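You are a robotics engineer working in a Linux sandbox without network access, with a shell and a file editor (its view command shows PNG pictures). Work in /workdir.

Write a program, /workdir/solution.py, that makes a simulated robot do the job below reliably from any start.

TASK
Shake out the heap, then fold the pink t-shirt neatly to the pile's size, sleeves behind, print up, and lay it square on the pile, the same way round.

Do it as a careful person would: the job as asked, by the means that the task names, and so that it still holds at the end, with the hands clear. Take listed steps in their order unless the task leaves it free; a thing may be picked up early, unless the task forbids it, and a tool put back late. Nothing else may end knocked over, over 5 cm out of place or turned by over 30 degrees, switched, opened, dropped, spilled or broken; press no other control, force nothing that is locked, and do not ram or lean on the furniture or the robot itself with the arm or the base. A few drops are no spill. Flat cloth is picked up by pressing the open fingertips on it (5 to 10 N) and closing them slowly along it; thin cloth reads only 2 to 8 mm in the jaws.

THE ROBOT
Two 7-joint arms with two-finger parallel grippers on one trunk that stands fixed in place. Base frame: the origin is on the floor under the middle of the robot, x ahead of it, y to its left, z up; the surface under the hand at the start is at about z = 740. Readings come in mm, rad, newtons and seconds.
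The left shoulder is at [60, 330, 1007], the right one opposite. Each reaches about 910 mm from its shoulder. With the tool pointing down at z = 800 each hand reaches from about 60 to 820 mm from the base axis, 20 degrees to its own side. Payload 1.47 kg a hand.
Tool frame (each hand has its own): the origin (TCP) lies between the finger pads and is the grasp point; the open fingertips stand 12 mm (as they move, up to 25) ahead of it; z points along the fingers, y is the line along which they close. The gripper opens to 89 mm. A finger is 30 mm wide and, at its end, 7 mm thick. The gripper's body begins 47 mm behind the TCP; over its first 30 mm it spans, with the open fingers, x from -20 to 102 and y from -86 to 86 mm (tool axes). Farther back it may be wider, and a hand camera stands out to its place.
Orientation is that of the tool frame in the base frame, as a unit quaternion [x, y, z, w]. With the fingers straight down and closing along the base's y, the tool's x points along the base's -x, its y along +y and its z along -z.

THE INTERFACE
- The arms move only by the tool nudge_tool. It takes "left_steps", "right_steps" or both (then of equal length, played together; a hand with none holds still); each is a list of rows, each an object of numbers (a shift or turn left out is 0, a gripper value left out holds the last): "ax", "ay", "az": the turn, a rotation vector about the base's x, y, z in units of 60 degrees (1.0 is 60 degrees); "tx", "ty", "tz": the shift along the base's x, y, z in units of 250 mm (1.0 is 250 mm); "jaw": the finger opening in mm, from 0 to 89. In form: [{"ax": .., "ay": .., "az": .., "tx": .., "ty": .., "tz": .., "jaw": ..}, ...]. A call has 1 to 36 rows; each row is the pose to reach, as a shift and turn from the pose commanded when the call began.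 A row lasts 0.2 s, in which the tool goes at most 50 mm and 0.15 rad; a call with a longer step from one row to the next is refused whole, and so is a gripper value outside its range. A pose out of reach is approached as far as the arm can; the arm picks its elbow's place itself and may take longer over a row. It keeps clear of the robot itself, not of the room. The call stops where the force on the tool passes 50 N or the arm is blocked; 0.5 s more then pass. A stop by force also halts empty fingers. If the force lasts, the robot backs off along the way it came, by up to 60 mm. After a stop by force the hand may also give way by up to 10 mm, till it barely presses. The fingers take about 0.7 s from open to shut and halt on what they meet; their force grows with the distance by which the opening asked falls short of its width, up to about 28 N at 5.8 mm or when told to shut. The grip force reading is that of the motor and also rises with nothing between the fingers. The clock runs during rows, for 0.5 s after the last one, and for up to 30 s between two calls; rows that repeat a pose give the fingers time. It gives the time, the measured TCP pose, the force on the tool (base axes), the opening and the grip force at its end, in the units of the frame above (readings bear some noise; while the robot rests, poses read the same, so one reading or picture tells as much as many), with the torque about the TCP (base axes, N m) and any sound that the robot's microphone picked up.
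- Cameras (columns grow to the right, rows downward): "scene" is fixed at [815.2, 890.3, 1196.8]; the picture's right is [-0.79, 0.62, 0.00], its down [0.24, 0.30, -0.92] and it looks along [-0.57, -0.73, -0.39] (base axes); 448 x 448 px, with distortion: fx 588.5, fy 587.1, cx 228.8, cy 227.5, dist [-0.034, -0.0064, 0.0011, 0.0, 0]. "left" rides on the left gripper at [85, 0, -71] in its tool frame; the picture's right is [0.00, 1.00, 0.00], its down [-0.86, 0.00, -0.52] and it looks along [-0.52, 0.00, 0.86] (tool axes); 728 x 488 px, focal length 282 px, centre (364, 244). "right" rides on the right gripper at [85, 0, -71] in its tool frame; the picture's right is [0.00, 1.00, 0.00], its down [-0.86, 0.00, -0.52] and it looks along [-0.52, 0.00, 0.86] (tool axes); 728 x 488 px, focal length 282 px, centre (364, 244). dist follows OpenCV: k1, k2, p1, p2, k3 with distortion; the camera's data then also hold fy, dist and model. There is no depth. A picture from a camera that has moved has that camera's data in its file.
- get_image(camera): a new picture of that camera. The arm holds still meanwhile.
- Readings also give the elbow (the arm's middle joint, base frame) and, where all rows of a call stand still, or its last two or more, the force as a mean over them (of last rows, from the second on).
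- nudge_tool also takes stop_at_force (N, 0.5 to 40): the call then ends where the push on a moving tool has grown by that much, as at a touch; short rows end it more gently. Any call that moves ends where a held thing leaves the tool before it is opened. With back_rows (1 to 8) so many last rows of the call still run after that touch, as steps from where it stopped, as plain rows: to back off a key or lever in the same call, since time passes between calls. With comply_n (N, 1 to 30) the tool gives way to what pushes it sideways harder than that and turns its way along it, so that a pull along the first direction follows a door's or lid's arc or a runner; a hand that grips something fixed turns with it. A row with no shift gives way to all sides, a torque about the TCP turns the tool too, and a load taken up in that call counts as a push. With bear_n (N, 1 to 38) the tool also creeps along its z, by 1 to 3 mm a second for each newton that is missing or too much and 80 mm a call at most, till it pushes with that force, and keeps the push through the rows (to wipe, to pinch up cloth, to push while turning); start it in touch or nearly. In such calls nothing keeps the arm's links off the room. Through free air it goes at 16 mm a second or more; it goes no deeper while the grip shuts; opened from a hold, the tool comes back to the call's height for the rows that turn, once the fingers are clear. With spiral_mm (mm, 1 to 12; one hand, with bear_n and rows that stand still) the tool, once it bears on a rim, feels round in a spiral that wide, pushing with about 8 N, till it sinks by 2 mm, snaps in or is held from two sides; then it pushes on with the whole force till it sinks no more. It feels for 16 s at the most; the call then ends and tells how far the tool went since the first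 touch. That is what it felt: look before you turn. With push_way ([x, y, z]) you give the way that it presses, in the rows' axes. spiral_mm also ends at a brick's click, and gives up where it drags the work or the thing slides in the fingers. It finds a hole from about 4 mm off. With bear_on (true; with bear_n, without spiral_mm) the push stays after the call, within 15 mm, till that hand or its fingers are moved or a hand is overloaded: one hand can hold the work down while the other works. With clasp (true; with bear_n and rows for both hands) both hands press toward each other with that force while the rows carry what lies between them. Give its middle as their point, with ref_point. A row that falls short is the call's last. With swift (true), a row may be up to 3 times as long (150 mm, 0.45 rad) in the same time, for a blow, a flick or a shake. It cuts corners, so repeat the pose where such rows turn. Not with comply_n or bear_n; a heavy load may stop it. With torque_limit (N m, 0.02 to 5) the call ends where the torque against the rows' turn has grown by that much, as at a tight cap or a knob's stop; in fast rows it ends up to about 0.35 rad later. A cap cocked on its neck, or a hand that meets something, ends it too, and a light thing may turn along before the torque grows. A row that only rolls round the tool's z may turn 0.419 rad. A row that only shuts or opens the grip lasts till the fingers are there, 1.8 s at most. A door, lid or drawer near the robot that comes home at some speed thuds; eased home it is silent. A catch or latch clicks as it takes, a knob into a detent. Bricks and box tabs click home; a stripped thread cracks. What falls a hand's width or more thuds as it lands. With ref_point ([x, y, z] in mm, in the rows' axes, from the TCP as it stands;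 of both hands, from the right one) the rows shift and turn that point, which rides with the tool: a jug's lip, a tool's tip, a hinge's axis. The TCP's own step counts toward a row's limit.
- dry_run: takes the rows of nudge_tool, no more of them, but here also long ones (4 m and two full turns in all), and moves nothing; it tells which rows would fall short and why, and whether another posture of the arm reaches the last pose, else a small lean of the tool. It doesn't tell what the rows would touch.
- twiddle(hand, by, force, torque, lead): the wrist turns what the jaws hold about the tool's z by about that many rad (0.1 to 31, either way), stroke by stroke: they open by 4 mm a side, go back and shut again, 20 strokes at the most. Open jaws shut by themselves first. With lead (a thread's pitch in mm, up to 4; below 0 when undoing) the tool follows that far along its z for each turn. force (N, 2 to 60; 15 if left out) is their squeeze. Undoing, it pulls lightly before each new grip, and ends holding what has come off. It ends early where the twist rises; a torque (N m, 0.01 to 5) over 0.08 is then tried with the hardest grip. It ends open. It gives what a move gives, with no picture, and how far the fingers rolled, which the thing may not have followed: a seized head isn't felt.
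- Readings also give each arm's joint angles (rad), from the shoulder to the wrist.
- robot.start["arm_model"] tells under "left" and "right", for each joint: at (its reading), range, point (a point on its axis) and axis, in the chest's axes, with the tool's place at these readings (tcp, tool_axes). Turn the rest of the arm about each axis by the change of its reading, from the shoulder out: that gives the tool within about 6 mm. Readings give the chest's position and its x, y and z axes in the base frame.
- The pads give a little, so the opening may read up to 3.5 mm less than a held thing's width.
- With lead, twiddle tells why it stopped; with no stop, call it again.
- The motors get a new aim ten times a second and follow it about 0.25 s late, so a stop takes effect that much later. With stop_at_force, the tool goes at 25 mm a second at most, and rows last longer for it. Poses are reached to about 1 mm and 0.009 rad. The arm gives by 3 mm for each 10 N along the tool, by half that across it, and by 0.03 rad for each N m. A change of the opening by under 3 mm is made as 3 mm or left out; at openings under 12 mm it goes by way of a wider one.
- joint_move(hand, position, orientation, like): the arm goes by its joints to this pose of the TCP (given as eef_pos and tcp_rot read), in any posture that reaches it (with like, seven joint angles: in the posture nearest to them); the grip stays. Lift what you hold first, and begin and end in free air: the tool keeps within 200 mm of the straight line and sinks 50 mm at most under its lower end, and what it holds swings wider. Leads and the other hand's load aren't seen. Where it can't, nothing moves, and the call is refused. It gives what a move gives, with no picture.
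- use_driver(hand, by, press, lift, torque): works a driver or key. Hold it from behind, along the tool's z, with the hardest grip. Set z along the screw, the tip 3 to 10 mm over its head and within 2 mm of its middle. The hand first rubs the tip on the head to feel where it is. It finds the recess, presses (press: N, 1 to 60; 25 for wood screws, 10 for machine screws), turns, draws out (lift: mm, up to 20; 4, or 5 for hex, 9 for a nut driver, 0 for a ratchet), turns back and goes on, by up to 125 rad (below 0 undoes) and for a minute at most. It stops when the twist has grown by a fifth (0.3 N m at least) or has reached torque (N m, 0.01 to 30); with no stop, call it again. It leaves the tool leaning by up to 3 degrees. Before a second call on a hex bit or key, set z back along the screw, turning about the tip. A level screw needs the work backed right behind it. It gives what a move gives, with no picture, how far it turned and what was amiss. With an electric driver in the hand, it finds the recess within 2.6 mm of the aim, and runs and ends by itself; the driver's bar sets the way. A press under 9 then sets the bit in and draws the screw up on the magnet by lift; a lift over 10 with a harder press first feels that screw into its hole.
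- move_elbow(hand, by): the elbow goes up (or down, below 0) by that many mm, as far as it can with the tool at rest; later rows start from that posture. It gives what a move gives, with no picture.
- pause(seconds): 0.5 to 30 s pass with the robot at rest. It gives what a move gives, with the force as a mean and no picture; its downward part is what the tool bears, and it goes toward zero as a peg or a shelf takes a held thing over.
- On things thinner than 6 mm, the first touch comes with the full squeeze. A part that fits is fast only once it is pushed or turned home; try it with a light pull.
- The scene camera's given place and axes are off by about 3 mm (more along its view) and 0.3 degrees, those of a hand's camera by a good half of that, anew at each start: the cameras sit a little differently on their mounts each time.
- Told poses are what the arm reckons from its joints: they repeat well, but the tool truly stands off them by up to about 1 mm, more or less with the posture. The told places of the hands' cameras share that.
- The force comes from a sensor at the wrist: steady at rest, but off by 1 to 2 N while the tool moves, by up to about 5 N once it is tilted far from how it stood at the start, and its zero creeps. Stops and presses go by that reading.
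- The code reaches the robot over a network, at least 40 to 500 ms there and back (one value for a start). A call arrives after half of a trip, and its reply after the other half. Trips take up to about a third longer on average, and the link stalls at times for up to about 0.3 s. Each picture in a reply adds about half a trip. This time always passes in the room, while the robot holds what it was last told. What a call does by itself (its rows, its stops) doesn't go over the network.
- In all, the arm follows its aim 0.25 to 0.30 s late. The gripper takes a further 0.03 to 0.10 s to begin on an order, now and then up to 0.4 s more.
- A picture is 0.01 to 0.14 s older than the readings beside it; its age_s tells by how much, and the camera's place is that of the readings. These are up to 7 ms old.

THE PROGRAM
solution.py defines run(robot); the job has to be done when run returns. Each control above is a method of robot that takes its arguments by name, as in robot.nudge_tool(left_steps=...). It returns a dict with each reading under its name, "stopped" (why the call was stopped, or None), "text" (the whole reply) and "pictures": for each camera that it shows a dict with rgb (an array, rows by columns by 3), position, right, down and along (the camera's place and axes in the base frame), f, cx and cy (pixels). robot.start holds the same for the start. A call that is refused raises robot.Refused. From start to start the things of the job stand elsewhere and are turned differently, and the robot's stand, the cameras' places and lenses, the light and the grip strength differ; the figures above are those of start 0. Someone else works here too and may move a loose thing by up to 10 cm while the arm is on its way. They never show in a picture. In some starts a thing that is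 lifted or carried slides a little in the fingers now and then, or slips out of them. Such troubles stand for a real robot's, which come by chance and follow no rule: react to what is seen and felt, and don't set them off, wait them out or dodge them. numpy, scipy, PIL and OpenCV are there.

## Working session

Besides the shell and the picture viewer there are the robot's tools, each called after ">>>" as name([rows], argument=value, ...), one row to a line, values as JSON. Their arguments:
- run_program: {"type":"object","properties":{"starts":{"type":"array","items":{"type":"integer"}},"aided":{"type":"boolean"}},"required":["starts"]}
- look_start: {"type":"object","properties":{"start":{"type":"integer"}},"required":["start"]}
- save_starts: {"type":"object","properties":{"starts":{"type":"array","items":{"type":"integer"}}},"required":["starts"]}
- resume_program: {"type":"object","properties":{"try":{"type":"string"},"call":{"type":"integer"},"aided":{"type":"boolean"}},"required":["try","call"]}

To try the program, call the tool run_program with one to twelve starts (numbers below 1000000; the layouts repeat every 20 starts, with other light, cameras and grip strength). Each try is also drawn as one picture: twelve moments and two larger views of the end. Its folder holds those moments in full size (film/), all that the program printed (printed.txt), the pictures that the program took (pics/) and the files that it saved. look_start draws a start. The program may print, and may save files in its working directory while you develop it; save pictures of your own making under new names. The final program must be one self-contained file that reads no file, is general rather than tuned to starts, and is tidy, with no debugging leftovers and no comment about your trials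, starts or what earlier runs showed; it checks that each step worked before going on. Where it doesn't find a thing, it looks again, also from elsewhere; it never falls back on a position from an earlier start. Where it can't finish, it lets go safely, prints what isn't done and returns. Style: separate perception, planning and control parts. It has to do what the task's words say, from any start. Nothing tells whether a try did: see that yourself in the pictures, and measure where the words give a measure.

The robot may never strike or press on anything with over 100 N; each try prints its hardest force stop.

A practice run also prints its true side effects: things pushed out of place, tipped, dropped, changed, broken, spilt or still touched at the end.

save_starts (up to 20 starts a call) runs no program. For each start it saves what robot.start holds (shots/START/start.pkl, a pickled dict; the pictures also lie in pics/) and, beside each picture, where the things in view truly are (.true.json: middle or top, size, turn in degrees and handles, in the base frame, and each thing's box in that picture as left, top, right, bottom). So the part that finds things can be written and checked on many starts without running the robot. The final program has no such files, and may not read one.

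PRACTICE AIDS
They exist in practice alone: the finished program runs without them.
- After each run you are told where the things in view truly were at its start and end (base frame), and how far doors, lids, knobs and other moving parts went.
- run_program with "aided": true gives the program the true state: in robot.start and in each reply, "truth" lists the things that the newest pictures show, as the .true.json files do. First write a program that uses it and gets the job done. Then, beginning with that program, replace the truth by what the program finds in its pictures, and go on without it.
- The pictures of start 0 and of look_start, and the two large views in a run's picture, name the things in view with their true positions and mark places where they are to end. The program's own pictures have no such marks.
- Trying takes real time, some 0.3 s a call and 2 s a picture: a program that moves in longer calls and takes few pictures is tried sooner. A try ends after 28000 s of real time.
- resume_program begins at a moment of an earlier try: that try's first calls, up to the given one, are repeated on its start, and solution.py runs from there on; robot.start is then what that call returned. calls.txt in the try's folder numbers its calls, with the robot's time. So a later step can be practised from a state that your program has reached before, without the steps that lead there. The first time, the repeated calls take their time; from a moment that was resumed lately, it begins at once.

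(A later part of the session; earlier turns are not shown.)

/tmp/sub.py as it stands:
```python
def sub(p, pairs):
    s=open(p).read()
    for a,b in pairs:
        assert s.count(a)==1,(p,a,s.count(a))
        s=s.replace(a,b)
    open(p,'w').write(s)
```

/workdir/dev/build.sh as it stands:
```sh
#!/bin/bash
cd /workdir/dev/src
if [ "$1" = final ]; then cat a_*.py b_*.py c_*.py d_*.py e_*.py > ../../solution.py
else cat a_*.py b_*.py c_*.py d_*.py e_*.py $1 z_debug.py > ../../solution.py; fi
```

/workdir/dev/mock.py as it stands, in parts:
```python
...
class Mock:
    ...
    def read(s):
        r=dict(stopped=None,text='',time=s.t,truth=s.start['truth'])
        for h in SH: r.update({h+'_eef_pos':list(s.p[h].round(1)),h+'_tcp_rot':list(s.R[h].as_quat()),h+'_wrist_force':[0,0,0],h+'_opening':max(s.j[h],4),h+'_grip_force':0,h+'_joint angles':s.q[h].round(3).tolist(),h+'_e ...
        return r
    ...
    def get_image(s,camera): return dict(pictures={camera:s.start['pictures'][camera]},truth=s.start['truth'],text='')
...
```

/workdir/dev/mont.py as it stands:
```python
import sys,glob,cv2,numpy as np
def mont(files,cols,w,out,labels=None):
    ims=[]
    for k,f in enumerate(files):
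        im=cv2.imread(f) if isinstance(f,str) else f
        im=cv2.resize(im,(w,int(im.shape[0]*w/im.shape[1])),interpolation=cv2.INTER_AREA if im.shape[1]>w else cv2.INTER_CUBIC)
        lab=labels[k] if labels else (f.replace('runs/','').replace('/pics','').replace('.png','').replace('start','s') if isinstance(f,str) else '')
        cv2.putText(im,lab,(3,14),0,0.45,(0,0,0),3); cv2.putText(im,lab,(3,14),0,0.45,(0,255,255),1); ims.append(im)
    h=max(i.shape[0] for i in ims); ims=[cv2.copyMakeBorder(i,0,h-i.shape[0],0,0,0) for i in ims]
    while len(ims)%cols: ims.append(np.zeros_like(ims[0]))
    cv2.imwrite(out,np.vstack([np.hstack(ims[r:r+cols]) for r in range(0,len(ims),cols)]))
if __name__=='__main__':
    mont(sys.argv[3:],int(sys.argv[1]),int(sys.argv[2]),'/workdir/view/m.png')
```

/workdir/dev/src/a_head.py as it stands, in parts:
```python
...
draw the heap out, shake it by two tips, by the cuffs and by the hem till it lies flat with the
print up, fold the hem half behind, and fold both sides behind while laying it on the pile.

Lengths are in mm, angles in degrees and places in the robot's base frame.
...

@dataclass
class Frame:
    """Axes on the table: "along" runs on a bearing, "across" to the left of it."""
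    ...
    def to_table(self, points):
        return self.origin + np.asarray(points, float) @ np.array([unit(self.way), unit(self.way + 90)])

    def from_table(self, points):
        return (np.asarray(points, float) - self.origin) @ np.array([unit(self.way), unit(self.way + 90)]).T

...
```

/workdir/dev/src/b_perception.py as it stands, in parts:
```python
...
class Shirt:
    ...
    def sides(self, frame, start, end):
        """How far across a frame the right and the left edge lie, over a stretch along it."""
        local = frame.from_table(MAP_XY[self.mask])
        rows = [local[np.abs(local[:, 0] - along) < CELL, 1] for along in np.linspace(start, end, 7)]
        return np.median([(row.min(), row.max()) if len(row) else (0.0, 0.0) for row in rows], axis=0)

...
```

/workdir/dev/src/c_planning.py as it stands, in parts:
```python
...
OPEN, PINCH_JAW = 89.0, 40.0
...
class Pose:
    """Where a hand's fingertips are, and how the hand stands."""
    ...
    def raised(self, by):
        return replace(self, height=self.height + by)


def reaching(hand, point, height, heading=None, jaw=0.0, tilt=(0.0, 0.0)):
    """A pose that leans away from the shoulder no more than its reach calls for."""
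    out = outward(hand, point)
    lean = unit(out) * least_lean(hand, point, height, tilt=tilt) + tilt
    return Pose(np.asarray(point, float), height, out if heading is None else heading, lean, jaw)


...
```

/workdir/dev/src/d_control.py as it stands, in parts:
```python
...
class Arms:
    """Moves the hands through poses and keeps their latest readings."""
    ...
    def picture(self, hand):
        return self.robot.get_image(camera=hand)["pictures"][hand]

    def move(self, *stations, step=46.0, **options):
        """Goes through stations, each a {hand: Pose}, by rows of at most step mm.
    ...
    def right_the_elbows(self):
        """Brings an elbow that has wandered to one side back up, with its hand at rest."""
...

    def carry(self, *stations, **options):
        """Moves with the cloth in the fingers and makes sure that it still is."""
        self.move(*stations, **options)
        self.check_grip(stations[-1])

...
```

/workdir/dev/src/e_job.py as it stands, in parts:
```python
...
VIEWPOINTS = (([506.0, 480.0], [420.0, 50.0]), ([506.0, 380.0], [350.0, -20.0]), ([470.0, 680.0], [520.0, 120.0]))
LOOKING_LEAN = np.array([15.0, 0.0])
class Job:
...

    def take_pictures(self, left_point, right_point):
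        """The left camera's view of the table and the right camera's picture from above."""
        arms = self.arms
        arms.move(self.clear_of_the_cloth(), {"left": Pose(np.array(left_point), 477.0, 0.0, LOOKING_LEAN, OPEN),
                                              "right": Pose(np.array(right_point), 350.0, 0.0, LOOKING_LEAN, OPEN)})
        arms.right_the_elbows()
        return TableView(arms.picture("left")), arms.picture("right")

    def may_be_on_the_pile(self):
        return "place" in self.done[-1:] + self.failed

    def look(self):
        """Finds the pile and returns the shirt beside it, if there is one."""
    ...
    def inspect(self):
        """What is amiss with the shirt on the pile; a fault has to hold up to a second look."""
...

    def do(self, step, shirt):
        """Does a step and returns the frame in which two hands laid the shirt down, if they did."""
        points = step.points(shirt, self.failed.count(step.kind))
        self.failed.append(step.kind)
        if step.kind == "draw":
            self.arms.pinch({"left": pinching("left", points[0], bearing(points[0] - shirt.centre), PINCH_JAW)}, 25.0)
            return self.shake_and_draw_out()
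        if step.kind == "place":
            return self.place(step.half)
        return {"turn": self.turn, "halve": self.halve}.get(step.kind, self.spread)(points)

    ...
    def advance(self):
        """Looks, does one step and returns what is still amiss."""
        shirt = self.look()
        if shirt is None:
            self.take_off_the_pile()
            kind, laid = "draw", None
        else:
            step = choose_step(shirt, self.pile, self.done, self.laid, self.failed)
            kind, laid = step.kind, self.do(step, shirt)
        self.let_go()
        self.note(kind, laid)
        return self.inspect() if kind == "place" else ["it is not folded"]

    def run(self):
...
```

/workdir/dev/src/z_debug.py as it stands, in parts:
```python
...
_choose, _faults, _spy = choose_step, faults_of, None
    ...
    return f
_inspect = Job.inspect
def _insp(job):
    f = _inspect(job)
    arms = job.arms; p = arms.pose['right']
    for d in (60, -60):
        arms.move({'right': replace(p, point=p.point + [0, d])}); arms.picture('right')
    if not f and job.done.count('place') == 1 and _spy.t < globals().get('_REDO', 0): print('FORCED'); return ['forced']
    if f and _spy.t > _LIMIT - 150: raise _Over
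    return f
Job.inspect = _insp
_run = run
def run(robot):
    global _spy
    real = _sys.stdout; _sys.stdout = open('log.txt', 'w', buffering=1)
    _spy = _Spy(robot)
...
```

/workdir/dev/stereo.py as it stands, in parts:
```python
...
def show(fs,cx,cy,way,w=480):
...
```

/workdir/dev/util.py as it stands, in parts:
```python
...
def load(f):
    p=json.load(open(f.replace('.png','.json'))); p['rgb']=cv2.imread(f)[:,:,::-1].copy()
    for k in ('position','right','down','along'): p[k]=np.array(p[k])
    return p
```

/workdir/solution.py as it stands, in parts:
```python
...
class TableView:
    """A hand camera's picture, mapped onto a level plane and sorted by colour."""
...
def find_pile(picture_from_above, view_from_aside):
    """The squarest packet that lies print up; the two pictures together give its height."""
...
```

View /workdir/view/m.png

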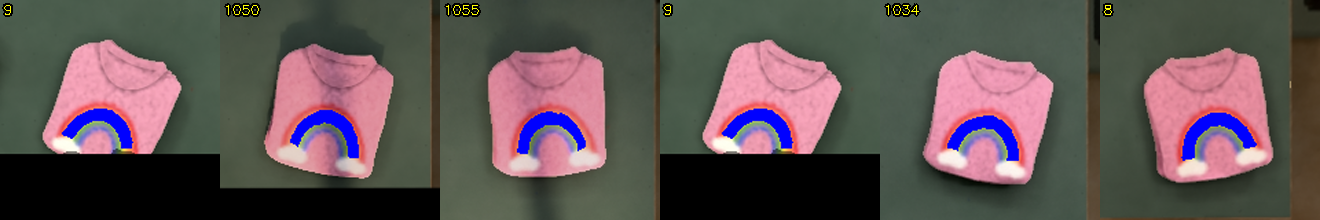

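```bash
cd /workdir; cat dev/res.py; grep -o "top_z': [0-9.]*" runs/023_start22/log.txt | tr '\n' ' '; python3 -c "
import json; print(json.load(open('shots/2/pics/000_right.true.json'))['things'])"
```

```text
"""Stereo view of the final stacks: res.py COLS W rundir..."""
import sys,glob,json,re; sys.path.insert(0,'/workdir/dev')
import cv2,numpy as np
from stereo import show
from mont import mont
ims=[];names=[]
for d in sys.argv[3:]:
    log=open(d+'/log.txt').read()
    if 'RESULT' not in log: continue
    s=int(d.split('start')[-1])%20
    T=json.load(open(f'/workdir/shots/{s}/pics/000_right.true.json'))['things']
    P=sorted([t for t in T if 'folded' in t['name']],key=lambda t:-t['centre'][2])[0]
    R=sorted(glob.glob(d+'/pics/*right.png'))[-3:]
    ims.append(show(R,*P['centre'][:2],P['yaw']+90,int(sys.argv[2]))); names.append(d.replace('runs/',''))
    print(d,re.findall('RESULT.*',log)[-1])
mont(ims,int(sys.argv[1]),2*int(sys.argv[2]),'/workdir/view/m.png',names)
top_z': 817.0 top_z': 792.0 top_z': 767.0 top_z': 787.0 top_z': 769.0 top_z': 764.0 top_z': 825.0 top_z': 825.0 top_z': 825.0 top_z': 825.0 top_z': 825.0 top_z': 805.0 top_z': 802.0 top_z': 796.0 top_z': 769.0 top_z': 796.0 top_z': 780.0 top_z': 782.0 top_z': 777.0 top_z': 784.0 top_z': 818.0 top_z': 818.0 [{'name': 'pink t-shirt', 'centre': [536.0, 381.0, 765.0], 'corners': [[459.0, 302.0, 745.0], [557.0, 277.0, 747.0], [644.0, 449.0, 753.0], [444.0, 438.0, 761.0]], 'top_z': 817.0, 'own_corners': [[505.0, 377.0, 741.0], [456.0, 313.0, 741.0], [457.0, 362.0, 745.0], [592.0, 404.0, 748.0]], 'lies_open': 0.25, 'neck': [432.0, 409.0, 742.0], 'box': [511, 169, 664, 296]}, {'name': 'folded pink t-shirt', 'centre': [429.0, 29.0, 770.0], 'size': [180.0, 199.0, 20.0], 'yaw': -95.0, 'tilt': 0, 'foot_top_z': [760.0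, 781.0], 'box': [297, 97, 433, 242]}, {'name': 'folded pink t-shirt', 'centre': [434.0, 34.0, 750.0], 'size': [180.0, 199.0, 20.0], 'yaw': -98.0, 'tilt': 0, 'foot_top_z': [737.0, 762.0], 'box': [420, 124, 435, 196]}]
```

```bash
cd /workdir; cat dev/stereo.py; python3 dev/res.py 3 225 runs/023_start{22,23,24,27,28,29,30,32,35,36} runs/022_start{6,11} 2>&1 | cut -c1-60
```

```text
import sys; sys.path.insert(0,'/workdir/dev')
from util import *
import numpy as np, cv2
def heights(fs,cx,cy,half=140,res=1.5):
    kw=dict(x0=cx-half,x1=cx+half,y0=cy-half,y1=cy+half,res=res)
    ps=[load(f) for f in fs]; zs=np.arange(738,850,2.0); C=[]; I=[]
    for z in zs:
        ims=[topdown(p,z,**kw).astype(np.float32) for p in ps]; I.append(ims[0])
        hp=[cv2.GaussianBlur(np.log(i+5),(0,0),0.7)-cv2.GaussianBlur(np.log(i+5),(0,0),4) for i in ims]
        c=sum(np.minimum(np.abs(hp[0]-h).sum(-1),0.15) for h in hp[1:])
        C.append(cv2.GaussianBlur(c,(0,0),4))
    k=np.argmin(C,0); H=cv2.medianBlur(zs[k].astype(np.float32),5)
    k=np.clip(((H-738)/2).astype(int),0,len(zs)-1)
    return H,np.take_along_axis(np.array(I),k[None,...,None],0)[0],kw
def show(fs,cx,cy,way,w=480):
    H,I,kw=heights(fs,cx,cy)
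    col=cv2.applyColorMap(np.uint8(np.clip((H-781)/60,0,1)*255),cv2.COLORMAP_JET)
    out=[]
    for im in (np.uint8(I)[:,:,::-1],col):
        im=cv2.resize(im,(w,w),interpolation=cv2.INTER_CUBIC); s=w/280
        c,sn=np.cos(np.radians(way)),np.sin(np.radians(way))
        P=np.array([[u*c-v*sn,u*sn+v*c] for u,v in ((99.5,90),(99.5,-90),(-99.5,-90),(-99.5,90))])
        cv2.polylines(im,[np.int32(np.c_[140-P[:,1],140-P[:,0]]*s)],True,(0,255,255),1); out.append(im)
    for u in range(-80,81,32):
        for v in range(-72,73,24):
            x,y=u*c-v*sn,u*sn+v*c
            cv2.putText(out[1],str(int(H[int((140-x)/1.5),int((140-y)/1.5)]-781)),(int((140-y)*s)-9,int((140-x)*s)+5),0,0.45,(255,255,255),1,cv2.LINE_AA)
    return np.hstack(out)
runs/023_start22 RESULT ['it does not lie square with its pr
runs/023_start23 RESULT [] h 28 turn 4.9 print [1.0, 0.0] lo
runs/023_start24 RESULT [] h 27 turn -1.4 print [9.0, -4.0] 
runs/023_start27 RESULT [] h 31 turn 1.5 print [2.0, -3.0] l
runs/023_start28 RESULT [] h 26 turn -0.0 print [-3.0, -2.0]
runs/023_start29 RESULT [] h 45 turn 1.7 print [10.0, -4.0] 
runs/023_start30 RESULT [] h 32 turn 0.2 print [2.0, -10.0] 
runs/023_start32 RESULT [] h 27 turn 6.0 print [-7.0, -8.0] 
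runs/023_start35 RESULT [] h 32 turn 0.3 print [4.0, -6.0] l
runs/023_start36 RESULT [] h 29 turn 0.8 print [-8.0, -5.0] 
runs/022_start6 RESULT [] h 33 turn 2.5 print [10.0, 1.0] lo
runs/022_start11 RESULT [] h 30 turn -0.6 print [13.0, 1.0] 
```

View /workdir/view/m.png

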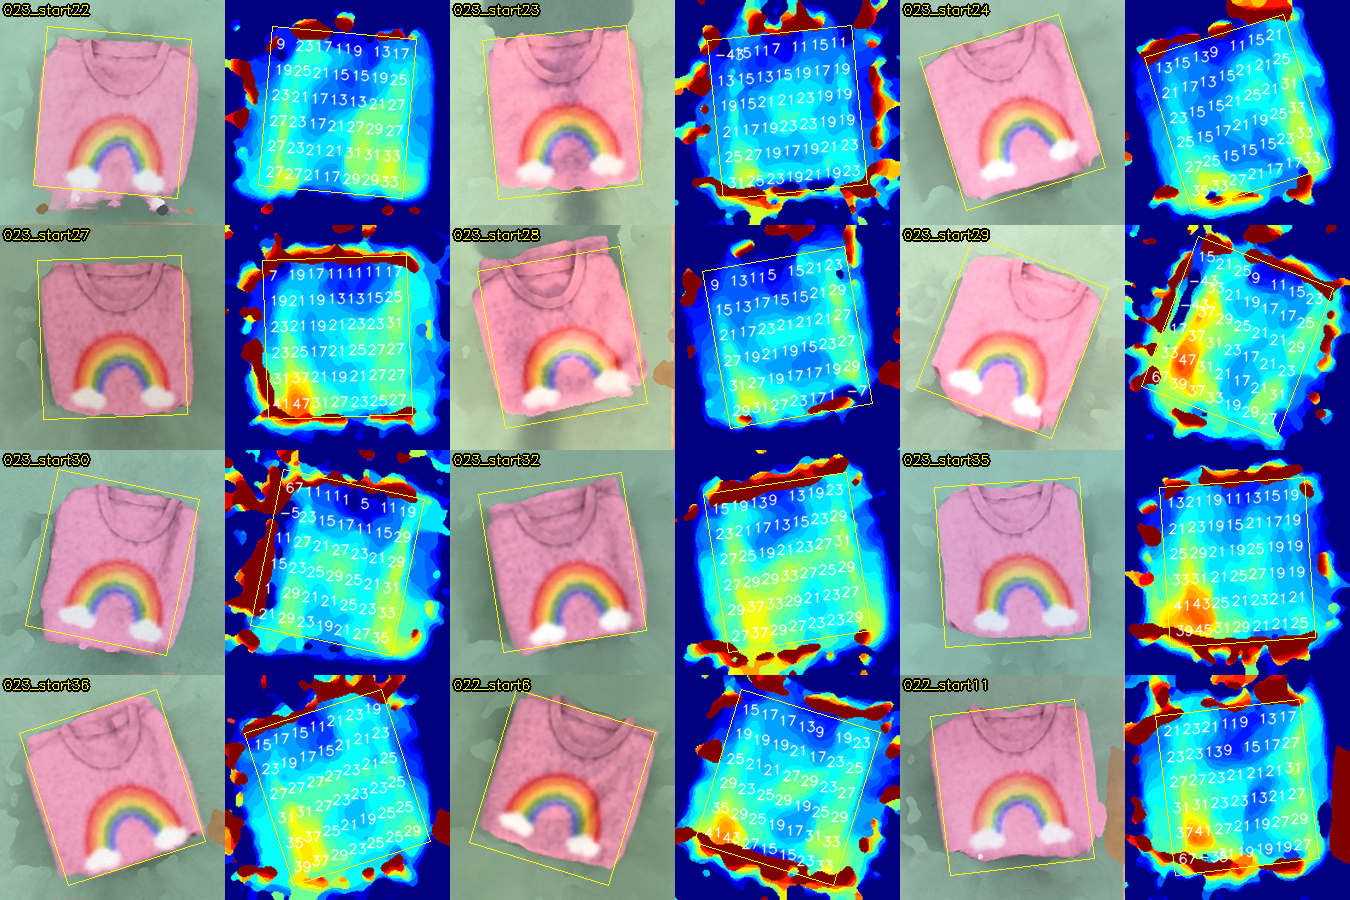

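```bash
cd /workdir; tail -4 runs/024_start109/calls.txt; cat > dev/src/x5.py <<'EOF'


def run(robot):
    arms = Arms(robot)
    r = robot.get_image(camera='right')
    P = max([t for t in r['truth'] if 'folded' in t['name']], key=lambda t: t['centre'][2])
    F = Frame(np.array(P['centre'][:2]), P['yaw'] + 90)
    def look(tag):
        p = Pose(F.origin - [57.0, 0.0], 350.0, 0.0, LOOKING_LEAN, OPEN)
        for d in (0, 60, -60):
            arms.move({'right': replace(p, point=p.point + [0, d])}); r = robot.get_image(camera='right')
        t = [t for t in r['truth'] if 'neck' in t][0]
        print('LOOK', tag, t['top_z'], t['centre'], F.from_table(np.array(t['corners'])[:, :2]).round().tolist())
    def pat(along, across, jaw, force):
        pose = reaching('right', F.to_table([along, across]), 100.0, F.way + 90.0, jaw)
        arms.move({'right': pose.raised(20)}, {'right': pose})
        arms.move({'right': pose.raised(-70.0)}, stop_at_force=force)
        arms.move({'right': pose.raised(20)})
    look('before')
    pat(-55, 62, 55.0, 4.0)
    look('left')
    pat(-55, -62, 55.0, 4.0); pat(25, -62, 55.0, 4.0); pat(25, 62, 55.0, 4.0)
    look('all')
    pat(-75, 55, 0.0, 8.0); pat(-40, 55, 0.0, 8.0)
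    look('hard')
EOF
dev/build.sh x5.py
```

```text
101 293.4 s nudge_tool
102 295.3 s joint_move
103 295.6 s get_image
104 296.0 s get_image
```

>>> resume_program(try="024_start109", call=104, aided=true)

```text
start 109: the program ran to its end; ended at 364 s after 43 calls; force stops 0; side effects: none; picture: runs/028_start109/film.png
truly, at the start (base frame, mm): pink t-shirt middle [518.0, 389.0, 765.0], its own corners (two of the hem, then the upper outer ends) [[540.0, 366.0, 741.0], [620.0, 364.0, 741.0], [579.0, 336.0, 745.0], [466.0, 420.0, 748.0]], the middle of its top edge [557.0, 288.0, 742.0], 25% lying open; folded pink t-shirt middle [450.0, 79.0, 770.0], turned -111.0 degrees; folded pink t-shirt middle [453.0, 81.0, 750.0], turned -114.0 degrees
truly, at the end (base frame, mm): pink t-shirt middle [432.0, 82.0, 792.0], its own corners (two of the hem, then the upper outer ends) [[500.0, 48.0, 782.0], [503.0, 30.0, 782.0], [463.0, 98.0, 790.0], [431.0, 51.0, 784.0]], the middle of its top edge [531.0, 47.0, 785.0], 29% lying open; folded pink t-shirt middle [450.0, 79.0, 770.0], turned -111.0 degrees; folded pink t-shirt middle [453.0, 81.0, 750.0], turned -114.0 degrees
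```

```bash
cd /workdir; grep -E "LOOK" runs/028_start109/log.txt; grep pat runs/028_start109/log.txt | cut -c1-90 | sed -n '2~3p'; cat > dev/pat.py <<'EOF'
import sys,glob,json; sys.path.insert(0,'/workdir/dev')
from stereo import show
from mont import mont
ims=[];names=[]
for d in sys.argv[1:]:
    s=int(d.split('start')[-1])%20
    T=json.load(open(f'/workdir/shots/{s}/pics/000_right.true.json'))['things']
    P=sorted([t for t in T if 'folded' in t['name']],key=lambda t:-t['centre'][2])[0]
    R=sorted(glob.glob(d+'/pics/*right.png'))[-12:]
    for k in range(4): ims.append(show(R[3*k:3*k+3],*P['centre'][:2],P['yaw']+90,330)); names.append(str(k))
mont(ims,2,660,'/workdir/view/m.png',names)
EOF
python3 dev/pat.py runs/028_start109
```

```text
LOOK before 834.0 [432.0, 81.0, 794.0] [[-89.0, -93.0], [74.0, -80.0], [65.0, 88.0], [-103.0, 64.0]]
LOOK left 819.0 [432.0, 82.0, 793.0] [[-89.0, -92.0], [74.0, -80.0], [64.0, 89.0], [-93.0, 78.0]]
LOOK all 819.0 [432.0, 81.0, 792.0] [[-90.0, -93.0], [69.0, -89.0], [64.0, 89.0], [-93.0, 78.0]]
LOOK hard 814.0 [432.0, 82.0, 792.0] [[-90.0, -93.0], [68.0, -88.0], [64.0, 90.0], [-92.0, 78.0]]
#9 t=308.1 r=22 pat | R2 [420,157,813] F[-0.3,0.3,2.8] j54.7 q[0.6,0.7,0.4,1.6,-0.3,0.9,-0
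#18 t=322.8 r=27 pat | R2 [376,40,814] F[-0.6,0.0,3.0] j55.2 q[0.6,0.3,0.3,2.2,-0.1,0.7,-0
#21 t=328.6 r=18 pat | R2 [450,12,812] F[-0.3,0.3,3.0] j55.2 q[0.5,0.4,0.2,2.0,-0.1,0.7,-0
#24 t=335.0 r=12 pat | R2 [495,128,811] F[-0.4,-0.4,2.8] j55.2 q[0.6,0.7,0.2,1.5,-0.2,1.0,
#33 t=349.5 r=20 pat | R2 [399,157,815] F[0.1,0.2,3.8] j0.0 q[0.8,0.6,0.2,1.7,-0.2,0.9,-0.
#36 t=355.4 r=20 pat | R2 [431,145,814] F[-0.1,-0.3,3.0] j0.0 q[0.7,0.6,0.2,1.6,-0.2,0.9,-
```

View /workdir/view/m.png

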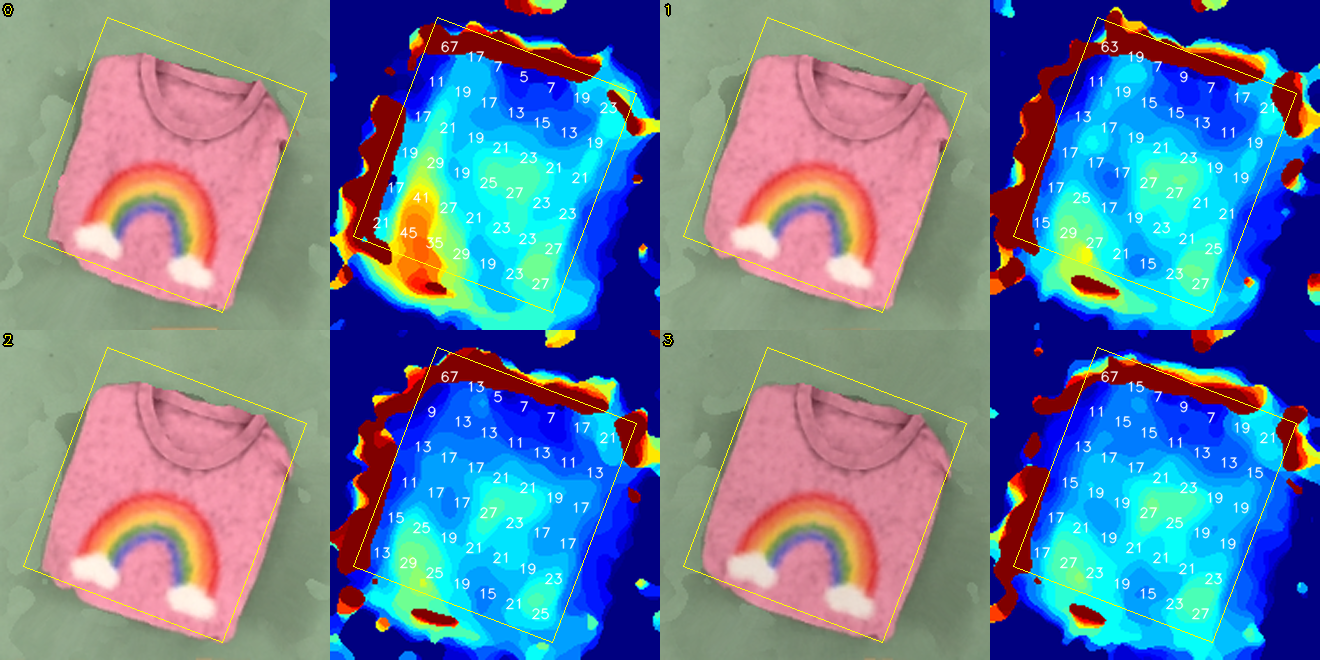

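```bash
cd /workdir; dev/build.sh final; cat > /tmp/p.py <<'EOF'
import sys,glob,json; sys.path.insert(0,'/workdir/dev'); sys.path.insert(0,'/workdir')
from util import *
import solution as S
A=[]
for d in sorted(glob.glob('/workdir/runs/02[234]_*')):
    s=int(d.split('start')[-1])
    T=json.load(open(f'/workdir/shots/{s%20}/pics/000_right.true.json'))['things']
    P=sorted([t for t in T if 'folded' in t['name']],key=lambda t:-t['centre'][2])[0]
    TF=S.Frame(np.array(P['centre'][:2]),P['yaw']+90)
    F=[f for f in sorted(glob.glob(d+'/pics/*t.png')) if '/000_' not in f]
    pile=S.find_pile(load(F[1]),S.TableView(load(F[0])))
    o=pile.frame.to_table(pile.outline)
    w=min(TF.way+np.arange(-15,15,.25),key=lambda w:np.prod(np.ptp(S.Frame(TF.origin,w).from_table(o),axis=0)))
    loc=TF.from_table(o)
    A.append([*TF.from_table(pile.frame.origin),pile.frame.way-TF.way,*TF.from_table(pile.print_frame.origin),w-TF.way,pile.height,*loc.min(0),*loc.max(0),*TF.origin])
A=np.array(A); np.set_printoptions(suppress=True,linewidth=200)
print('mid_al mid_ac way print_al print_ac rectway h lo_al lo_ac hi_al hi_ac x y')
for f in (np.mean,np.std,np.min,np.max): print(f(A,0).round(1))
print(np.corrcoef(A.T)[[1,4],-2:].round(2))
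EOF
python3 /tmp/p.py
```

```text
mid_al mid_ac way print_al print_ac rectway h lo_al lo_ac hi_al hi_ac x y
[  1.    1.   -1.  -52.6  -2.4  -0.8  37.8 -94.6 -85.5  97.2  86.3 466.   51.5]
[ 1.9  2.   0.8  2.1  1.8  0.5  3.9  2.4  2.3  2.1  2.2 28.8 26.5]
[ -2.9  -2.1  -2.3 -57.5  -5.2  -2.   28.4 -99.4 -90.6  92.3  82.6 419.   11. ]
[  7.1   7.    2.  -48.1   3.7   0.   45.1 -87.6 -79.4 101.2  92.  524.   95. ]
[[-0.18 -0.67]
 [ 0.08 -0.19]]
```

```bash
cd /workdir/dev && python3 - <<'EOF'
from sub import sub
sub('src/a_head.py',[
("""print up, fold the hem half behind, and fold both sides behind while laying it on the pile.
""","""print up, fold the hem half behind, fold both sides behind while laying it on the pile, and pat it
flat. A result that is not neat is taken off the pile and done again.
""")])
sub('src/c_planning.py',[
('''@dataclass
class Step:''','''def plan_pats(pile):
    """Where the right hand's parted fingertips press the folds flat: the middle first, then the sides."""
    shares = [[-0.58, 0.0], [0.25, -0.73], [-0.58, -0.73], [0.25, 0.7], [-0.58, 0.72], [-0.62, 0.45]]
    return [reaching("right", point, pile.height, pile.frame.way + 90.0, 55.0)
            for point in pile.frame.to_table(pile.size / 2 * shares)]


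@dataclass
class Step:''')])
sub('src/d_control.py',[
('''    def carry(self, *stations''','''    def pat(self, hand, pose):
        """Presses lightly on the cloth that lies under a pose, and lifts off again."""
        self.move({hand: pose.raised(70.0)}, {hand: pose.raised(40.0)})
        self.move({hand: pose.raised(-8.0)}, stop_at_force=5.0)
        self.move({hand: pose.raised(70.0)})

    def carry(self, *stations''')])
sub('src/e_job.py',[
('''    def take_pictures(self, left_point, right_point):
        """The left camera's view of the table and the right camera's picture from above."""
        arms = self.arms
''','''    def stand_back(self, left_point, right_point):
        arms = self.arms
'''),
('''        arms.right_the_elbows()
        return TableView(arms.picture("left")), arms.picture("right")
''','''        arms.right_the_elbows()

    def take_pictures(self, left_point, right_point):
        """The left camera's view of the table and the right camera's picture from above."""
        self.stand_back(left_point, right_point)
        return TableView(self.arms.picture("left")), self.arms.picture("right")
'''),
('''    def do(self, step, shirt):''','''    def pat_flat(self):
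        with suppress(Setback):
            self.stand_back(VIEWPOINTS[0][0], self.pile.frame.origin)
            for pose in plan_pats(self.pile):
                self.arms.pat("right", pose)

    def do(self, step, shirt):'''),
('''        return self.inspect() if kind == "place" else ["it is not folded"]
''','''        if kind != "place":
            return ["it is not folded"]
        self.pat_flat()
        return self.inspect()
'''),
])
s=open('src/z_debug.py').read()
s=s.replace("""_inspect = Job.inspect
""","""_inspect = Job.inspect
def _truth(job, tag):
    r = job.arms.robot.get_image(camera='right')
    if 'truth' in r:
        P = max([t for t in r['truth'] if 'folded' in t['name']] or [None], key=lambda t: t and t['centre'][2])
        t = [t for t in r['truth'] if 'neck' in t][0]
        F = job.pile.frame if P is None else Frame(np.array(P['centre'][:2]), P['yaw'] + 90)
        print('LOOK', tag, t['top_z'], t['centre'][2], F.from_table(np.array(t['corners'])[:, :2]).round().astype(int).tolist(), F.from_table(t['neck'][:2]).round().tolist())
_pat = Job.pat_flat
def _pat2(job):
    job.stand_back(VIEWPOINTS[0][0], job.pile.frame.origin - [57.0, 0.0]); _truth(job, 'before')
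    _pat(job)
Job.pat_flat = _pat2
""").replace("""    for d in (60, -60):
        arms.move({'right': replace(p, point=p.point + [0, d])}); arms.picture('right')
""","""    print('VERDICT', f)
    for d in (60, -60):
        arms.move({'right': replace(p, point=p.point + [0, d])}); _truth(job, 'after')
""").replace("if f and _spy.t > _LIMIT - 150: raise _Over","if f: raise _Over")
open('src/z_debug.py','w').write(s)
EOF
./build.sh; cd /workdir; python3 dev/replay.py 7 $(ls runs/023_start27/pics/*left.png | tail -n +2) | tail -8; grep pat /tmp/mock/log.txt | cut -c1-150 | head -24
```

```text
joint_move right [0.9 0.  0.  1.8 0.  1.4 0.5] [ 0.9 -0.1  0.1  1.8 -0.2  1.3  1. ]
LOOK before 817.0 765.0 [[-46, 339], [132, 245], [188, 369], [117, 441]] [157.0, 264.0]
PILE [440.9, 39.5] 2.8 [187.0, 169.0] 35.6
RESULT [] h 28 turn -0.2 print [-1.0, -2.0] lo [-90.0, -78.0] hi [79.0, 74.0]
VERDICT []
LOOK after 817.0 765.0 [[-46, 339], [132, 245], [188, 369], [117, 441]] [157.0, 264.0]
LOOK after 817.0 765.0 [[-46, 339], [132, 245], [188, 369], [117, 441]] [157.0, 264.0]
The shirt lies folded on the pile.
#87 t=174.0 r=0 _pat2/stand_back | L21 [503,374,1168] F[0,0,0] j76.70833333333333 q[0.5,-0.2,-0.5,1.7,-0.1,1.5,0.0] | R21 [375,22,1067] F[0,0,0] j76.7
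#88 t=175.7 r=0 _pat2/stand_back | L5 [500,480,1240] F[0,0,0] j89.0 q[0.4,-0.2,-0.7,1.5,-0.0,1.6,-0.3] | R5 [378,40,1113] F[0,0,0] j89.0 q[-0.6,-0.6,1
#89 t=175.7 r=0 _pat2/stand_back/right_the_elbows | L0 [500,480,1240] F[0,0,0] j89.0 q[0.4,-0.2,-0.7,1.5,-0.0,1.6,-0.3] | R0 [378,40,1113] F[0,0,0] j8
#90 t=175.7 r=0 _pat2/_truth PIC15 right 
#91 t=176.8 r=0 _pat2/pat_flat/stand_back | L2 [500,480,1240] F[0,0,0] j89.0 q[0.4,-0.2,-0.7,1.5,-0.0,1.6,-0.3] | R2 [435,40,1113] F[0,0,0] j89.0 q[0.
#92 t=180.5 r=0 _pat2/pat_flat/pat | R15 [387,37,840] F[0,0,0] j55.0 q[0.8,0.2,0.1,2.1,-0.0,0.8,-0.8]
#93 t=181.6 r=0 _pat2/pat_flat/pat | R2 [387,37,792] F[0,0,0] j55.0 q[0.8,0.3,0.1,2.2,-0.0,0.6,-0.8]
#94 t=182.7 r=0 _pat2/pat_flat/pat | R2 [387,37,870] F[0,0,0] j55.0 q[0.8,0.2,0.1,2.1,-0.0,0.8,-0.8]
#95 t=184.2 r=0 _pat2/pat_flat/pat | R4 [467,-21,840] F[0,0,0] j55.0 q[0.7,0.3,-0.0,2.0,0.0,0.8,-1.0]
#96 t=185.3 r=0 _pat2/pat_flat/pat | R2 [467,-21,792] F[0,0,0] j55.0 q[0.7,0.4,-0.0,2.1,0.0,0.7,-1.0]
#97 t=186.4 r=0 _pat2/pat_flat/pat | R2 [467,-21,870] F[0,0,0] j55.0 q[0.7,0.2,-0.0,2.0,0.0,0.9,-1.0]
#98 t=187.7 r=0 _pat2/pat_flat/pat | R3 [390,-25,840] F[0,0,0] j55.0 q[0.7,0.1,0.0,2.3,-0.0,0.7,-0.9]
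#99 t=188.8 r=0 _pat2/pat_flat/pat | R2 [390,-25,792] F[0,0,0] j55.0 q[0.7,0.2,0.0,2.3,-0.0,0.6,-0.9]
#100 t=189.9 r=0 _pat2/pat_flat/pat | R2 [390,-25,870] F[0,0,0] j55.0 q[0.7,0.1,0.0,2.3,-0.0,0.8,-0.9]
#101 t=191.6 r=0 _pat2/pat_flat/pat | R5 [461,100,840] F[0,0,0] j55.0 q[0.8,0.5,0.1,1.7,-0.0,0.9,-0.8]
#102 t=192.7 r=0 _pat2/pat_flat/pat | R2 [461,100,792] F[0,0,0] j55.0 q[0.8,0.6,0.0,1.7,-0.0,0.8,-0.8]
#103 t=193.8 r=0 _pat2/pat_flat/pat | R2 [461,100,870] F[0,0,0] j55.0 q[0.8,0.5,0.1,1.7,-0.0,1.0,-0.8]
#104 t=195.1 r=0 _pat2/pat_flat/pat | R3 [384,98,840] F[0,0,0] j55.0 q[0.8,0.4,0.1,1.9,-0.0,0.8,-0.7]
#105 t=196.2 r=0 _pat2/pat_flat/pat | R2 [384,98,792] F[0,0,0] j55.0 q[0.9,0.5,0.1,2.0,-0.1,0.7,-0.7]
#106 t=197.3 r=0 _pat2/pat_flat/pat | R2 [384,98,870] F[0,0,0] j55.0 q[0.8,0.3,0.1,1.9,-0.0,0.9,-0.7]
#107 t=198.4 r=0 _pat2/pat_flat/pat | R2 [381,75,840] F[0,0,0] j55.0 q[0.8,0.3,0.1,2.0,-0.0,0.8,-0.7]
#108 t=199.5 r=0 _pat2/pat_flat/pat | R2 [381,75,792] F[0,0,0] j55.0 q[0.8,0.4,0.1,2.1,-0.0,0.7,-0.7]
#109 t=200.6 r=0 _pat2/pat_flat/pat | R2 [381,75,870] F[0,0,0] j55.0 q[0.8,0.3,0.1,2.0,-0.0,0.9,-0.7]
```

>>> run_program(starts=[1049,1007,1000,1001,1002,1004,1005,1011,1013,1037,1018,1039], aided=true)

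```text
start 1049: the program ran to its end; ended at 286 s after 115 calls; force stops 0; side effects: none; picture: runs/029_start1049/film.png
truly, at the start (base frame, mm): pink t-shirt middle [518.0, 388.0, 765.0], its own corners (two of the hem, then the upper outer ends) [[540.0, 366.0, 741.0], [620.0, 364.0, 741.0], [580.0, 335.0, 745.0], [466.0, 420.0, 748.0]], the middle of its top edge [557.0, 288.0, 742.0], 25% lying open; folded pink t-shirt middle [450.0, 79.0, 770.0], turned -111.0 degrees; folded pink t-shirt middle [453.0, 81.0, 750.0], turned -114.0 degrees
truly, at the end (base frame, mm): pink t-shirt middle [449.0, 77.0, 792.0], its own corners (two of the hem, then the upper outer ends) [[515.0, 54.0, 782.0], [491.0, 9.0, 783.0], [478.0, 100.0, 791.0], [467.0, 39.0, 782.0]], the middle of its top edge [534.0, 28.0, 782.0], 29% lying open; folded pink t-shirt middle [450.0, 79.0, 770.0], turned -111.0 degrees; folded pink t-shirt middle [453.0, 81.0, 750.0], turned -114.0 degrees

start 1007: the program ran to its end; ended at 298 s after 115 calls; force stops 0; side effects: none; picture: runs/029_start1007/film.png
truly, at the start (base frame, mm): pink t-shirt middle [515.0, 385.0, 765.0], its own corners (two of the hem, then the upper outer ends) [[544.0, 374.0, 741.0], [618.0, 406.0, 741.0], [593.0, 363.0, 745.0], [455.0, 392.0, 748.0]], the middle of its top edge [593.0, 310.0, 742.0], 25% lying open; folded pink t-shirt middle [445.0, 41.0, 770.0], turned -88.0 degrees; folded pink t-shirt middle [451.0, 47.0, 750.0], turned -90.0 degrees
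truly, at the end (base frame, mm): pink t-shirt middle [437.0, 43.0, 792.0], its own corners (two of the hem, then the upper outer ends) [[507.0, 65.0, 782.0], [506.0, 12.0, 785.0], [450.0, 61.0, 787.0], [463.0, 25.0, 783.0]], the middle of its top edge [545.0, 37.0, 781.0], 31% lying open; folded pink t-shirt middle [451.0, 47.0, 750.0], turned -90.0 degrees

start 1000: the program ran to its end; ended at 245 s after 101 calls; force stops 0; side effects: none; picture: runs/029_start1000/film.png
truly, at the start (base frame, mm): pink t-shirt middle [530.0, 390.0, 765.0], its own corners (two of the hem, then the upper outer ends) [[517.0, 361.0, 741.0], [546.0, 286.0, 741.0], [504.0, 313.0, 745.0], [540.0, 450.0, 748.0]], the middle of its top edge [452.0, 316.0, 742.0], 25% lying open; folded pink t-shirt middle [501.0, 77.0, 770.0], turned -98.0 degrees; folded pink t-shirt middle [506.0, 81.0, 750.0], turned -101.0 degrees
truly, at the end (base frame, mm): pink t-shirt middle [493.0, 82.0, 790.0], its own corners (two of the hem, then the upper outer ends) [[590.0, 94.0, 782.0], [578.0, 23.0, 782.0], [511.0, 103.0, 790.0], [500.0, 58.0, 783.0]], the middle of its top edge [584.0, 69.0, 789.0], 31% lying open; folded pink t-shirt middle [501.0, 77.0, 770.0], turned -98.0 degrees; folded pink t-shirt middle [506.0, 81.0, 750.0], turned -101.0 degrees

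start 1001: the program ran to its end; ended at 250 s after 104 calls; force stops 0; side effects: none; picture: runs/029_start1001/film.png
truly, at the start (base frame, mm): pink t-shirt middle [517.0, 373.0, 765.0], its own corners (two of the hem, then the upper outer ends) [[538.0, 396.0, 741.0], [536.0, 476.0, 741.0], [566.0, 437.0, 745.0], [488.0, 319.0, 748.0]], the middle of its top edge [615.0, 417.0, 742.0], 25% lying open; folded pink t-shirt middle [455.0, 70.0, 770.0], turned -81.0 degrees; folded pink t-shirt middle [459.0, 79.0, 750.0], turned -84.0 degrees
truly, at the end (base frame, mm): pink t-shirt middle [449.0, 68.0, 790.0], its own corners (two of the hem, then the upper outer ends) [[531.0, 99.0, 782.0], [541.0, 25.0, 782.0], [458.0, 92.0, 790.0], [470.0, 59.0, 782.0]], the middle of its top edge [541.0, 73.0, 788.0], 32% lying open; folded pink t-shirt middle [455.0, 70.0, 770.0], turned -81.0 degrees; folded pink t-shirt middle [459.0, 79.0, 750.0], turned -84.0 degrees

start 1002: the program ran to its end; ended at 290 s after 102 calls; force stops 0; side effects: none; picture: runs/029_start1002/film.png
truly, at the start (base frame, mm): pink t-shirt middle [536.0, 381.0, 765.0], its own corners (two of the hem, then the upper outer ends) [[505.0, 376.0, 741.0], [456.0, 313.0, 741.0], [457.0, 362.0, 745.0], [592.0, 404.0, 748.0]], the middle of its top edge [432.0, 409.0, 742.0], 25% lying open; folded pink t-shirt middle [429.0, 29.0, 770.0], turned -95.0 degrees; folded pink t-shirt middle [434.0, 34.0, 750.0], turned -98.0 degrees
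truly, at the end (base frame, mm): pink t-shirt middle [424.0, 34.0, 790.0], its own corners (two of the hem, then the upper outer ends) [[519.0, 59.0, 782.0], [499.0, -39.0, 782.0], [428.0, 47.0, 788.0], [447.0, 32.0, 783.0]], the middle of its top edge [518.0, 12.0, 786.0], 33% lying open; folded pink t-shirt middle [429.0, 29.0, 770.0], turned -95.0 degrees; folded pink t-shirt middle [434.0, 34.0, 750.0], turned -98.0 degrees

start 1004: the program ran to its end; ended at 271 s after 102 calls; force stops 0; side effects: none; picture: runs/029_start1004/film.png
truly, at the start (base frame, mm): pink t-shirt middle [520.0, 390.0, 765.0], its own corners (two of the hem, then the upper outer ends) [[537.0, 364.0, 741.0], [616.0, 348.0, 741.0], [571.0, 327.0, 745.0], [474.0, 430.0, 748.0]], the middle of its top edge [540.0, 284.0, 742.0], 25% lying open; folded pink t-shirt middle [450.0, 31.0, 770.0], turned -73.0 degrees; folded pink t-shirt middle [453.0, 41.0, 750.0], turned -76.0 degrees
truly, at the end (base frame, mm): pink t-shirt middle [450.0, 32.0, 791.0], its own corners (two of the hem, then the upper outer ends) [[535.0, 109.0, 779.0], [519.0, 14.0, 782.0], [462.0, 51.0, 786.0], [480.0, 16.0, 782.0]], the middle of its top edge [546.0, 53.0, 785.0], 31% lying open; folded pink t-shirt middle [450.0, 31.0, 770.0], turned -73.0 degrees; folded pink t-shirt middle [453.0, 41.0, 750.0], turned -76.0 degrees

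start 1005: the program ran to its end; ended at 255 s after 104 calls; force stops 0; side effects: none; picture: runs/029_start1005/film.png
truly, at the start (base frame, mm): pink t-shirt middle [530.0, 370.0, 765.0], its own corners (two of the hem, then the upper outer ends) [[514.0, 397.0, 741.0], [437.0, 419.0, 741.0], [483.0, 437.0, 745.0], [572.0, 327.0, 748.0]], the middle of its top edge [517.0, 477.0, 742.0], 24% lying open; folded pink t-shirt middle [458.0, 93.0, 770.0], turned -94.0 degrees; folded pink t-shirt middle [464.0, 97.0, 750.0], turned -96.0 degrees
truly, at the end (base frame, mm): pink t-shirt middle [456.0, 89.0, 791.0], its own corners (two of the hem, then the upper outer ends) [[553.0, 126.0, 782.0], [490.0, 27.0, 786.0], [489.0, 46.0, 782.0], [472.0, 80.0, 782.0]], the middle of its top edge [546.0, 83.0, 786.0], 31% lying open; folded pink t-shirt middle [458.0, 93.0, 770.0], turned -94.0 degrees; folded pink t-shirt middle [464.0, 97.0, 750.0], turned -96.0 degrees

start 1011: the program ran to its end; ended at 261 s after 102 calls; force stops 0; side effects: none; picture: runs/029_start1011/film.png
truly, at the start (base frame, mm): pink t-shirt middle [533.0, 373.0, 765.0], its own corners (two of the hem, then the upper outer ends) [[508.0, 392.0, 741.0], [429.0, 383.0, 741.0], [465.0, 417.0, 745.0], [589.0, 348.0, 748.0]], the middle of its top edge [481.0, 467.0, 742.0], 25% lying open; folded pink t-shirt middle [453.0, 11.0, 770.0], turned -83.0 degrees; folded pink t-shirt middle [458.0, 20.0, 750.0], turned -85.0 degrees
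truly, at the end (base frame, mm): pink t-shirt middle [446.0, 12.0, 791.0], its own corners (two of the hem, then the upper outer ends) [[535.0, 62.0, 782.0], [548.0, -28.0, 782.0], [433.0, 40.0, 788.0], [477.0, 11.0, 782.0]], the middle of its top edge [539.0, 11.0, 788.0], 30% lying open; folded pink t-shirt middle [453.0, 11.0, 770.0], turned -83.0 degrees; folded pink t-shirt middle [458.0, 20.0, 750.0], turned -85.0 degrees

start 1013: the program ran to its end; ended at 299 s after 103 calls; force stops 0; side effects: none; picture: runs/029_start1013/film.png
truly, at the start (base frame, mm): pink t-shirt middle [519.0, 389.0, 765.0], its own corners (two of the hem, then the upper outer ends) [[539.0, 365.0, 741.0], [619.0, 358.0, 741.0], [577.0, 332.0, 745.0], [469.0, 424.0, 748.0]], the middle of its top edge [551.0, 286.0, 742.0], 25% lying open; folded pink t-shirt middle [524.0, 71.0, 770.0], turned -109.0 degrees; folded pink t-shirt middle [527.0, 74.0, 750.0], turned -112.0 degrees
truly, at the end (base frame, mm): pink t-shirt middle [512.0, 82.0, 790.0], its own corners (two of the hem, then the upper outer ends) [[583.0, 68.0, 782.0], [564.0, -10.0, 782.0], [544.0, 88.0, 790.0], [519.0, 55.0, 782.0]], the middle of its top edge [608.0, 48.0, 782.0], 32% lying open; folded pink t-shirt middle [527.0, 74.0, 750.0], turned -112.0 degrees

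start 1037: the program ran to its end; ended at 244 s after 102 calls; force stops 0; side effects: none; picture: runs/029_start1037/film.png
truly, at the start (base frame, mm): pink t-shirt middle [523.0, 391.0, 765.0], its own corners (two of the hem, then the upper outer ends) [[532.0, 361.0, 741.0], [602.0, 322.0, 741.0], [553.0, 315.0, 745.0], [491.0, 442.0, 748.0]], the middle of its top edge [511.0, 283.0, 742.0], 25% lying open; folded pink t-shirt middle [441.0, 23.0, 770.0], turned -106.0 degrees; folded pink t-shirt middle [445.0, 26.0, 750.0], turned -108.0 degrees
truly, at the end (base frame, mm): pink t-shirt middle [445.0, 30.0, 791.0], its own corners (two of the hem, then the upper outer ends) [[546.0, 55.0, 779.0], [500.0, -56.0, 782.0], [470.0, 7.0, 782.0], [466.0, 24.0, 783.0]], the middle of its top edge [532.0, -7.0, 786.0], 32% lying open; folded pink t-shirt middle [441.0, 23.0, 770.0], turned -106.0 degrees; folded pink t-shirt middle [445.0, 26.0, 750.0], turned -108.0 degrees

start 1018: the program ran to its end; ended at 256 s after 104 calls; force stops 0; side effects: none; picture: runs/029_start1018/film.png
truly, at the start (base frame, mm): pink t-shirt middle [533.0, 388.0, 765.0], its own corners (two of the hem, then the upper outer ends) [[512.0, 364.0, 741.0], [516.0, 284.0, 741.0], [484.0, 323.0, 745.0], [561.0, 442.0, 748.0]], the middle of its top edge [435.0, 342.0, 742.0], 25% lying open; folded pink t-shirt middle [419.0, 81.0, 770.0], turned -90.0 degrees; folded pink t-shirt middle [425.0, 86.0, 750.0], turned -92.0 degrees
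truly, at the end (base frame, mm): pink t-shirt middle [418.0, 82.0, 791.0], its own corners (two of the hem, then the upper outer ends) [[512.0, 119.0, 782.0], [511.0, 39.0, 782.0], [433.0, 123.0, 790.0], [429.0, 66.0, 783.0]], the middle of its top edge [512.0, 70.0, 789.0], 30% lying open; folded pink t-shirt middle [419.0, 81.0, 770.0], turned -90.0 degrees; folded pink t-shirt middle [425.0, 86.0, 750.0], turned -92.0 degrees

start 1039: the program ran to its end; ended at 262 s after 100 calls; force stops 0; side effects: none; picture: runs/029_start1039/film.png
truly, at the start (base frame, mm): pink t-shirt middle [514.0, 380.0, 765.0], its own corners (two of the hem, then the upper outer ends) [[545.0, 383.0, 741.0], [597.0, 444.0, 741.0], [594.0, 395.0, 745.0], [457.0, 359.0, 748.0]], the middle of its top edge [617.0, 347.0, 742.0], 24% lying open; folded pink t-shirt middle [517.0, 80.0, 770.0], turned -126.0 degrees; folded pink t-shirt middle [518.0, 84.0, 750.0], turned -129.0 degrees
truly, at the end (base frame, mm): pink t-shirt middle [504.0, 87.0, 791.0], its own corners (two of the hem, then the upper outer ends) [[575.0, 62.0, 782.0], [551.0, 12.0, 782.0], [531.0, 90.0, 789.0], [496.0, 67.0, 782.0]], the middle of its top edge [585.0, 24.0, 782.0], 31% lying open; folded pink t-shirt middle [517.0, 80.0, 770.0], turned -126.0 degrees; folded pink t-shirt middle [518.0, 84.0, 750.0], turned -129.0 degrees
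```

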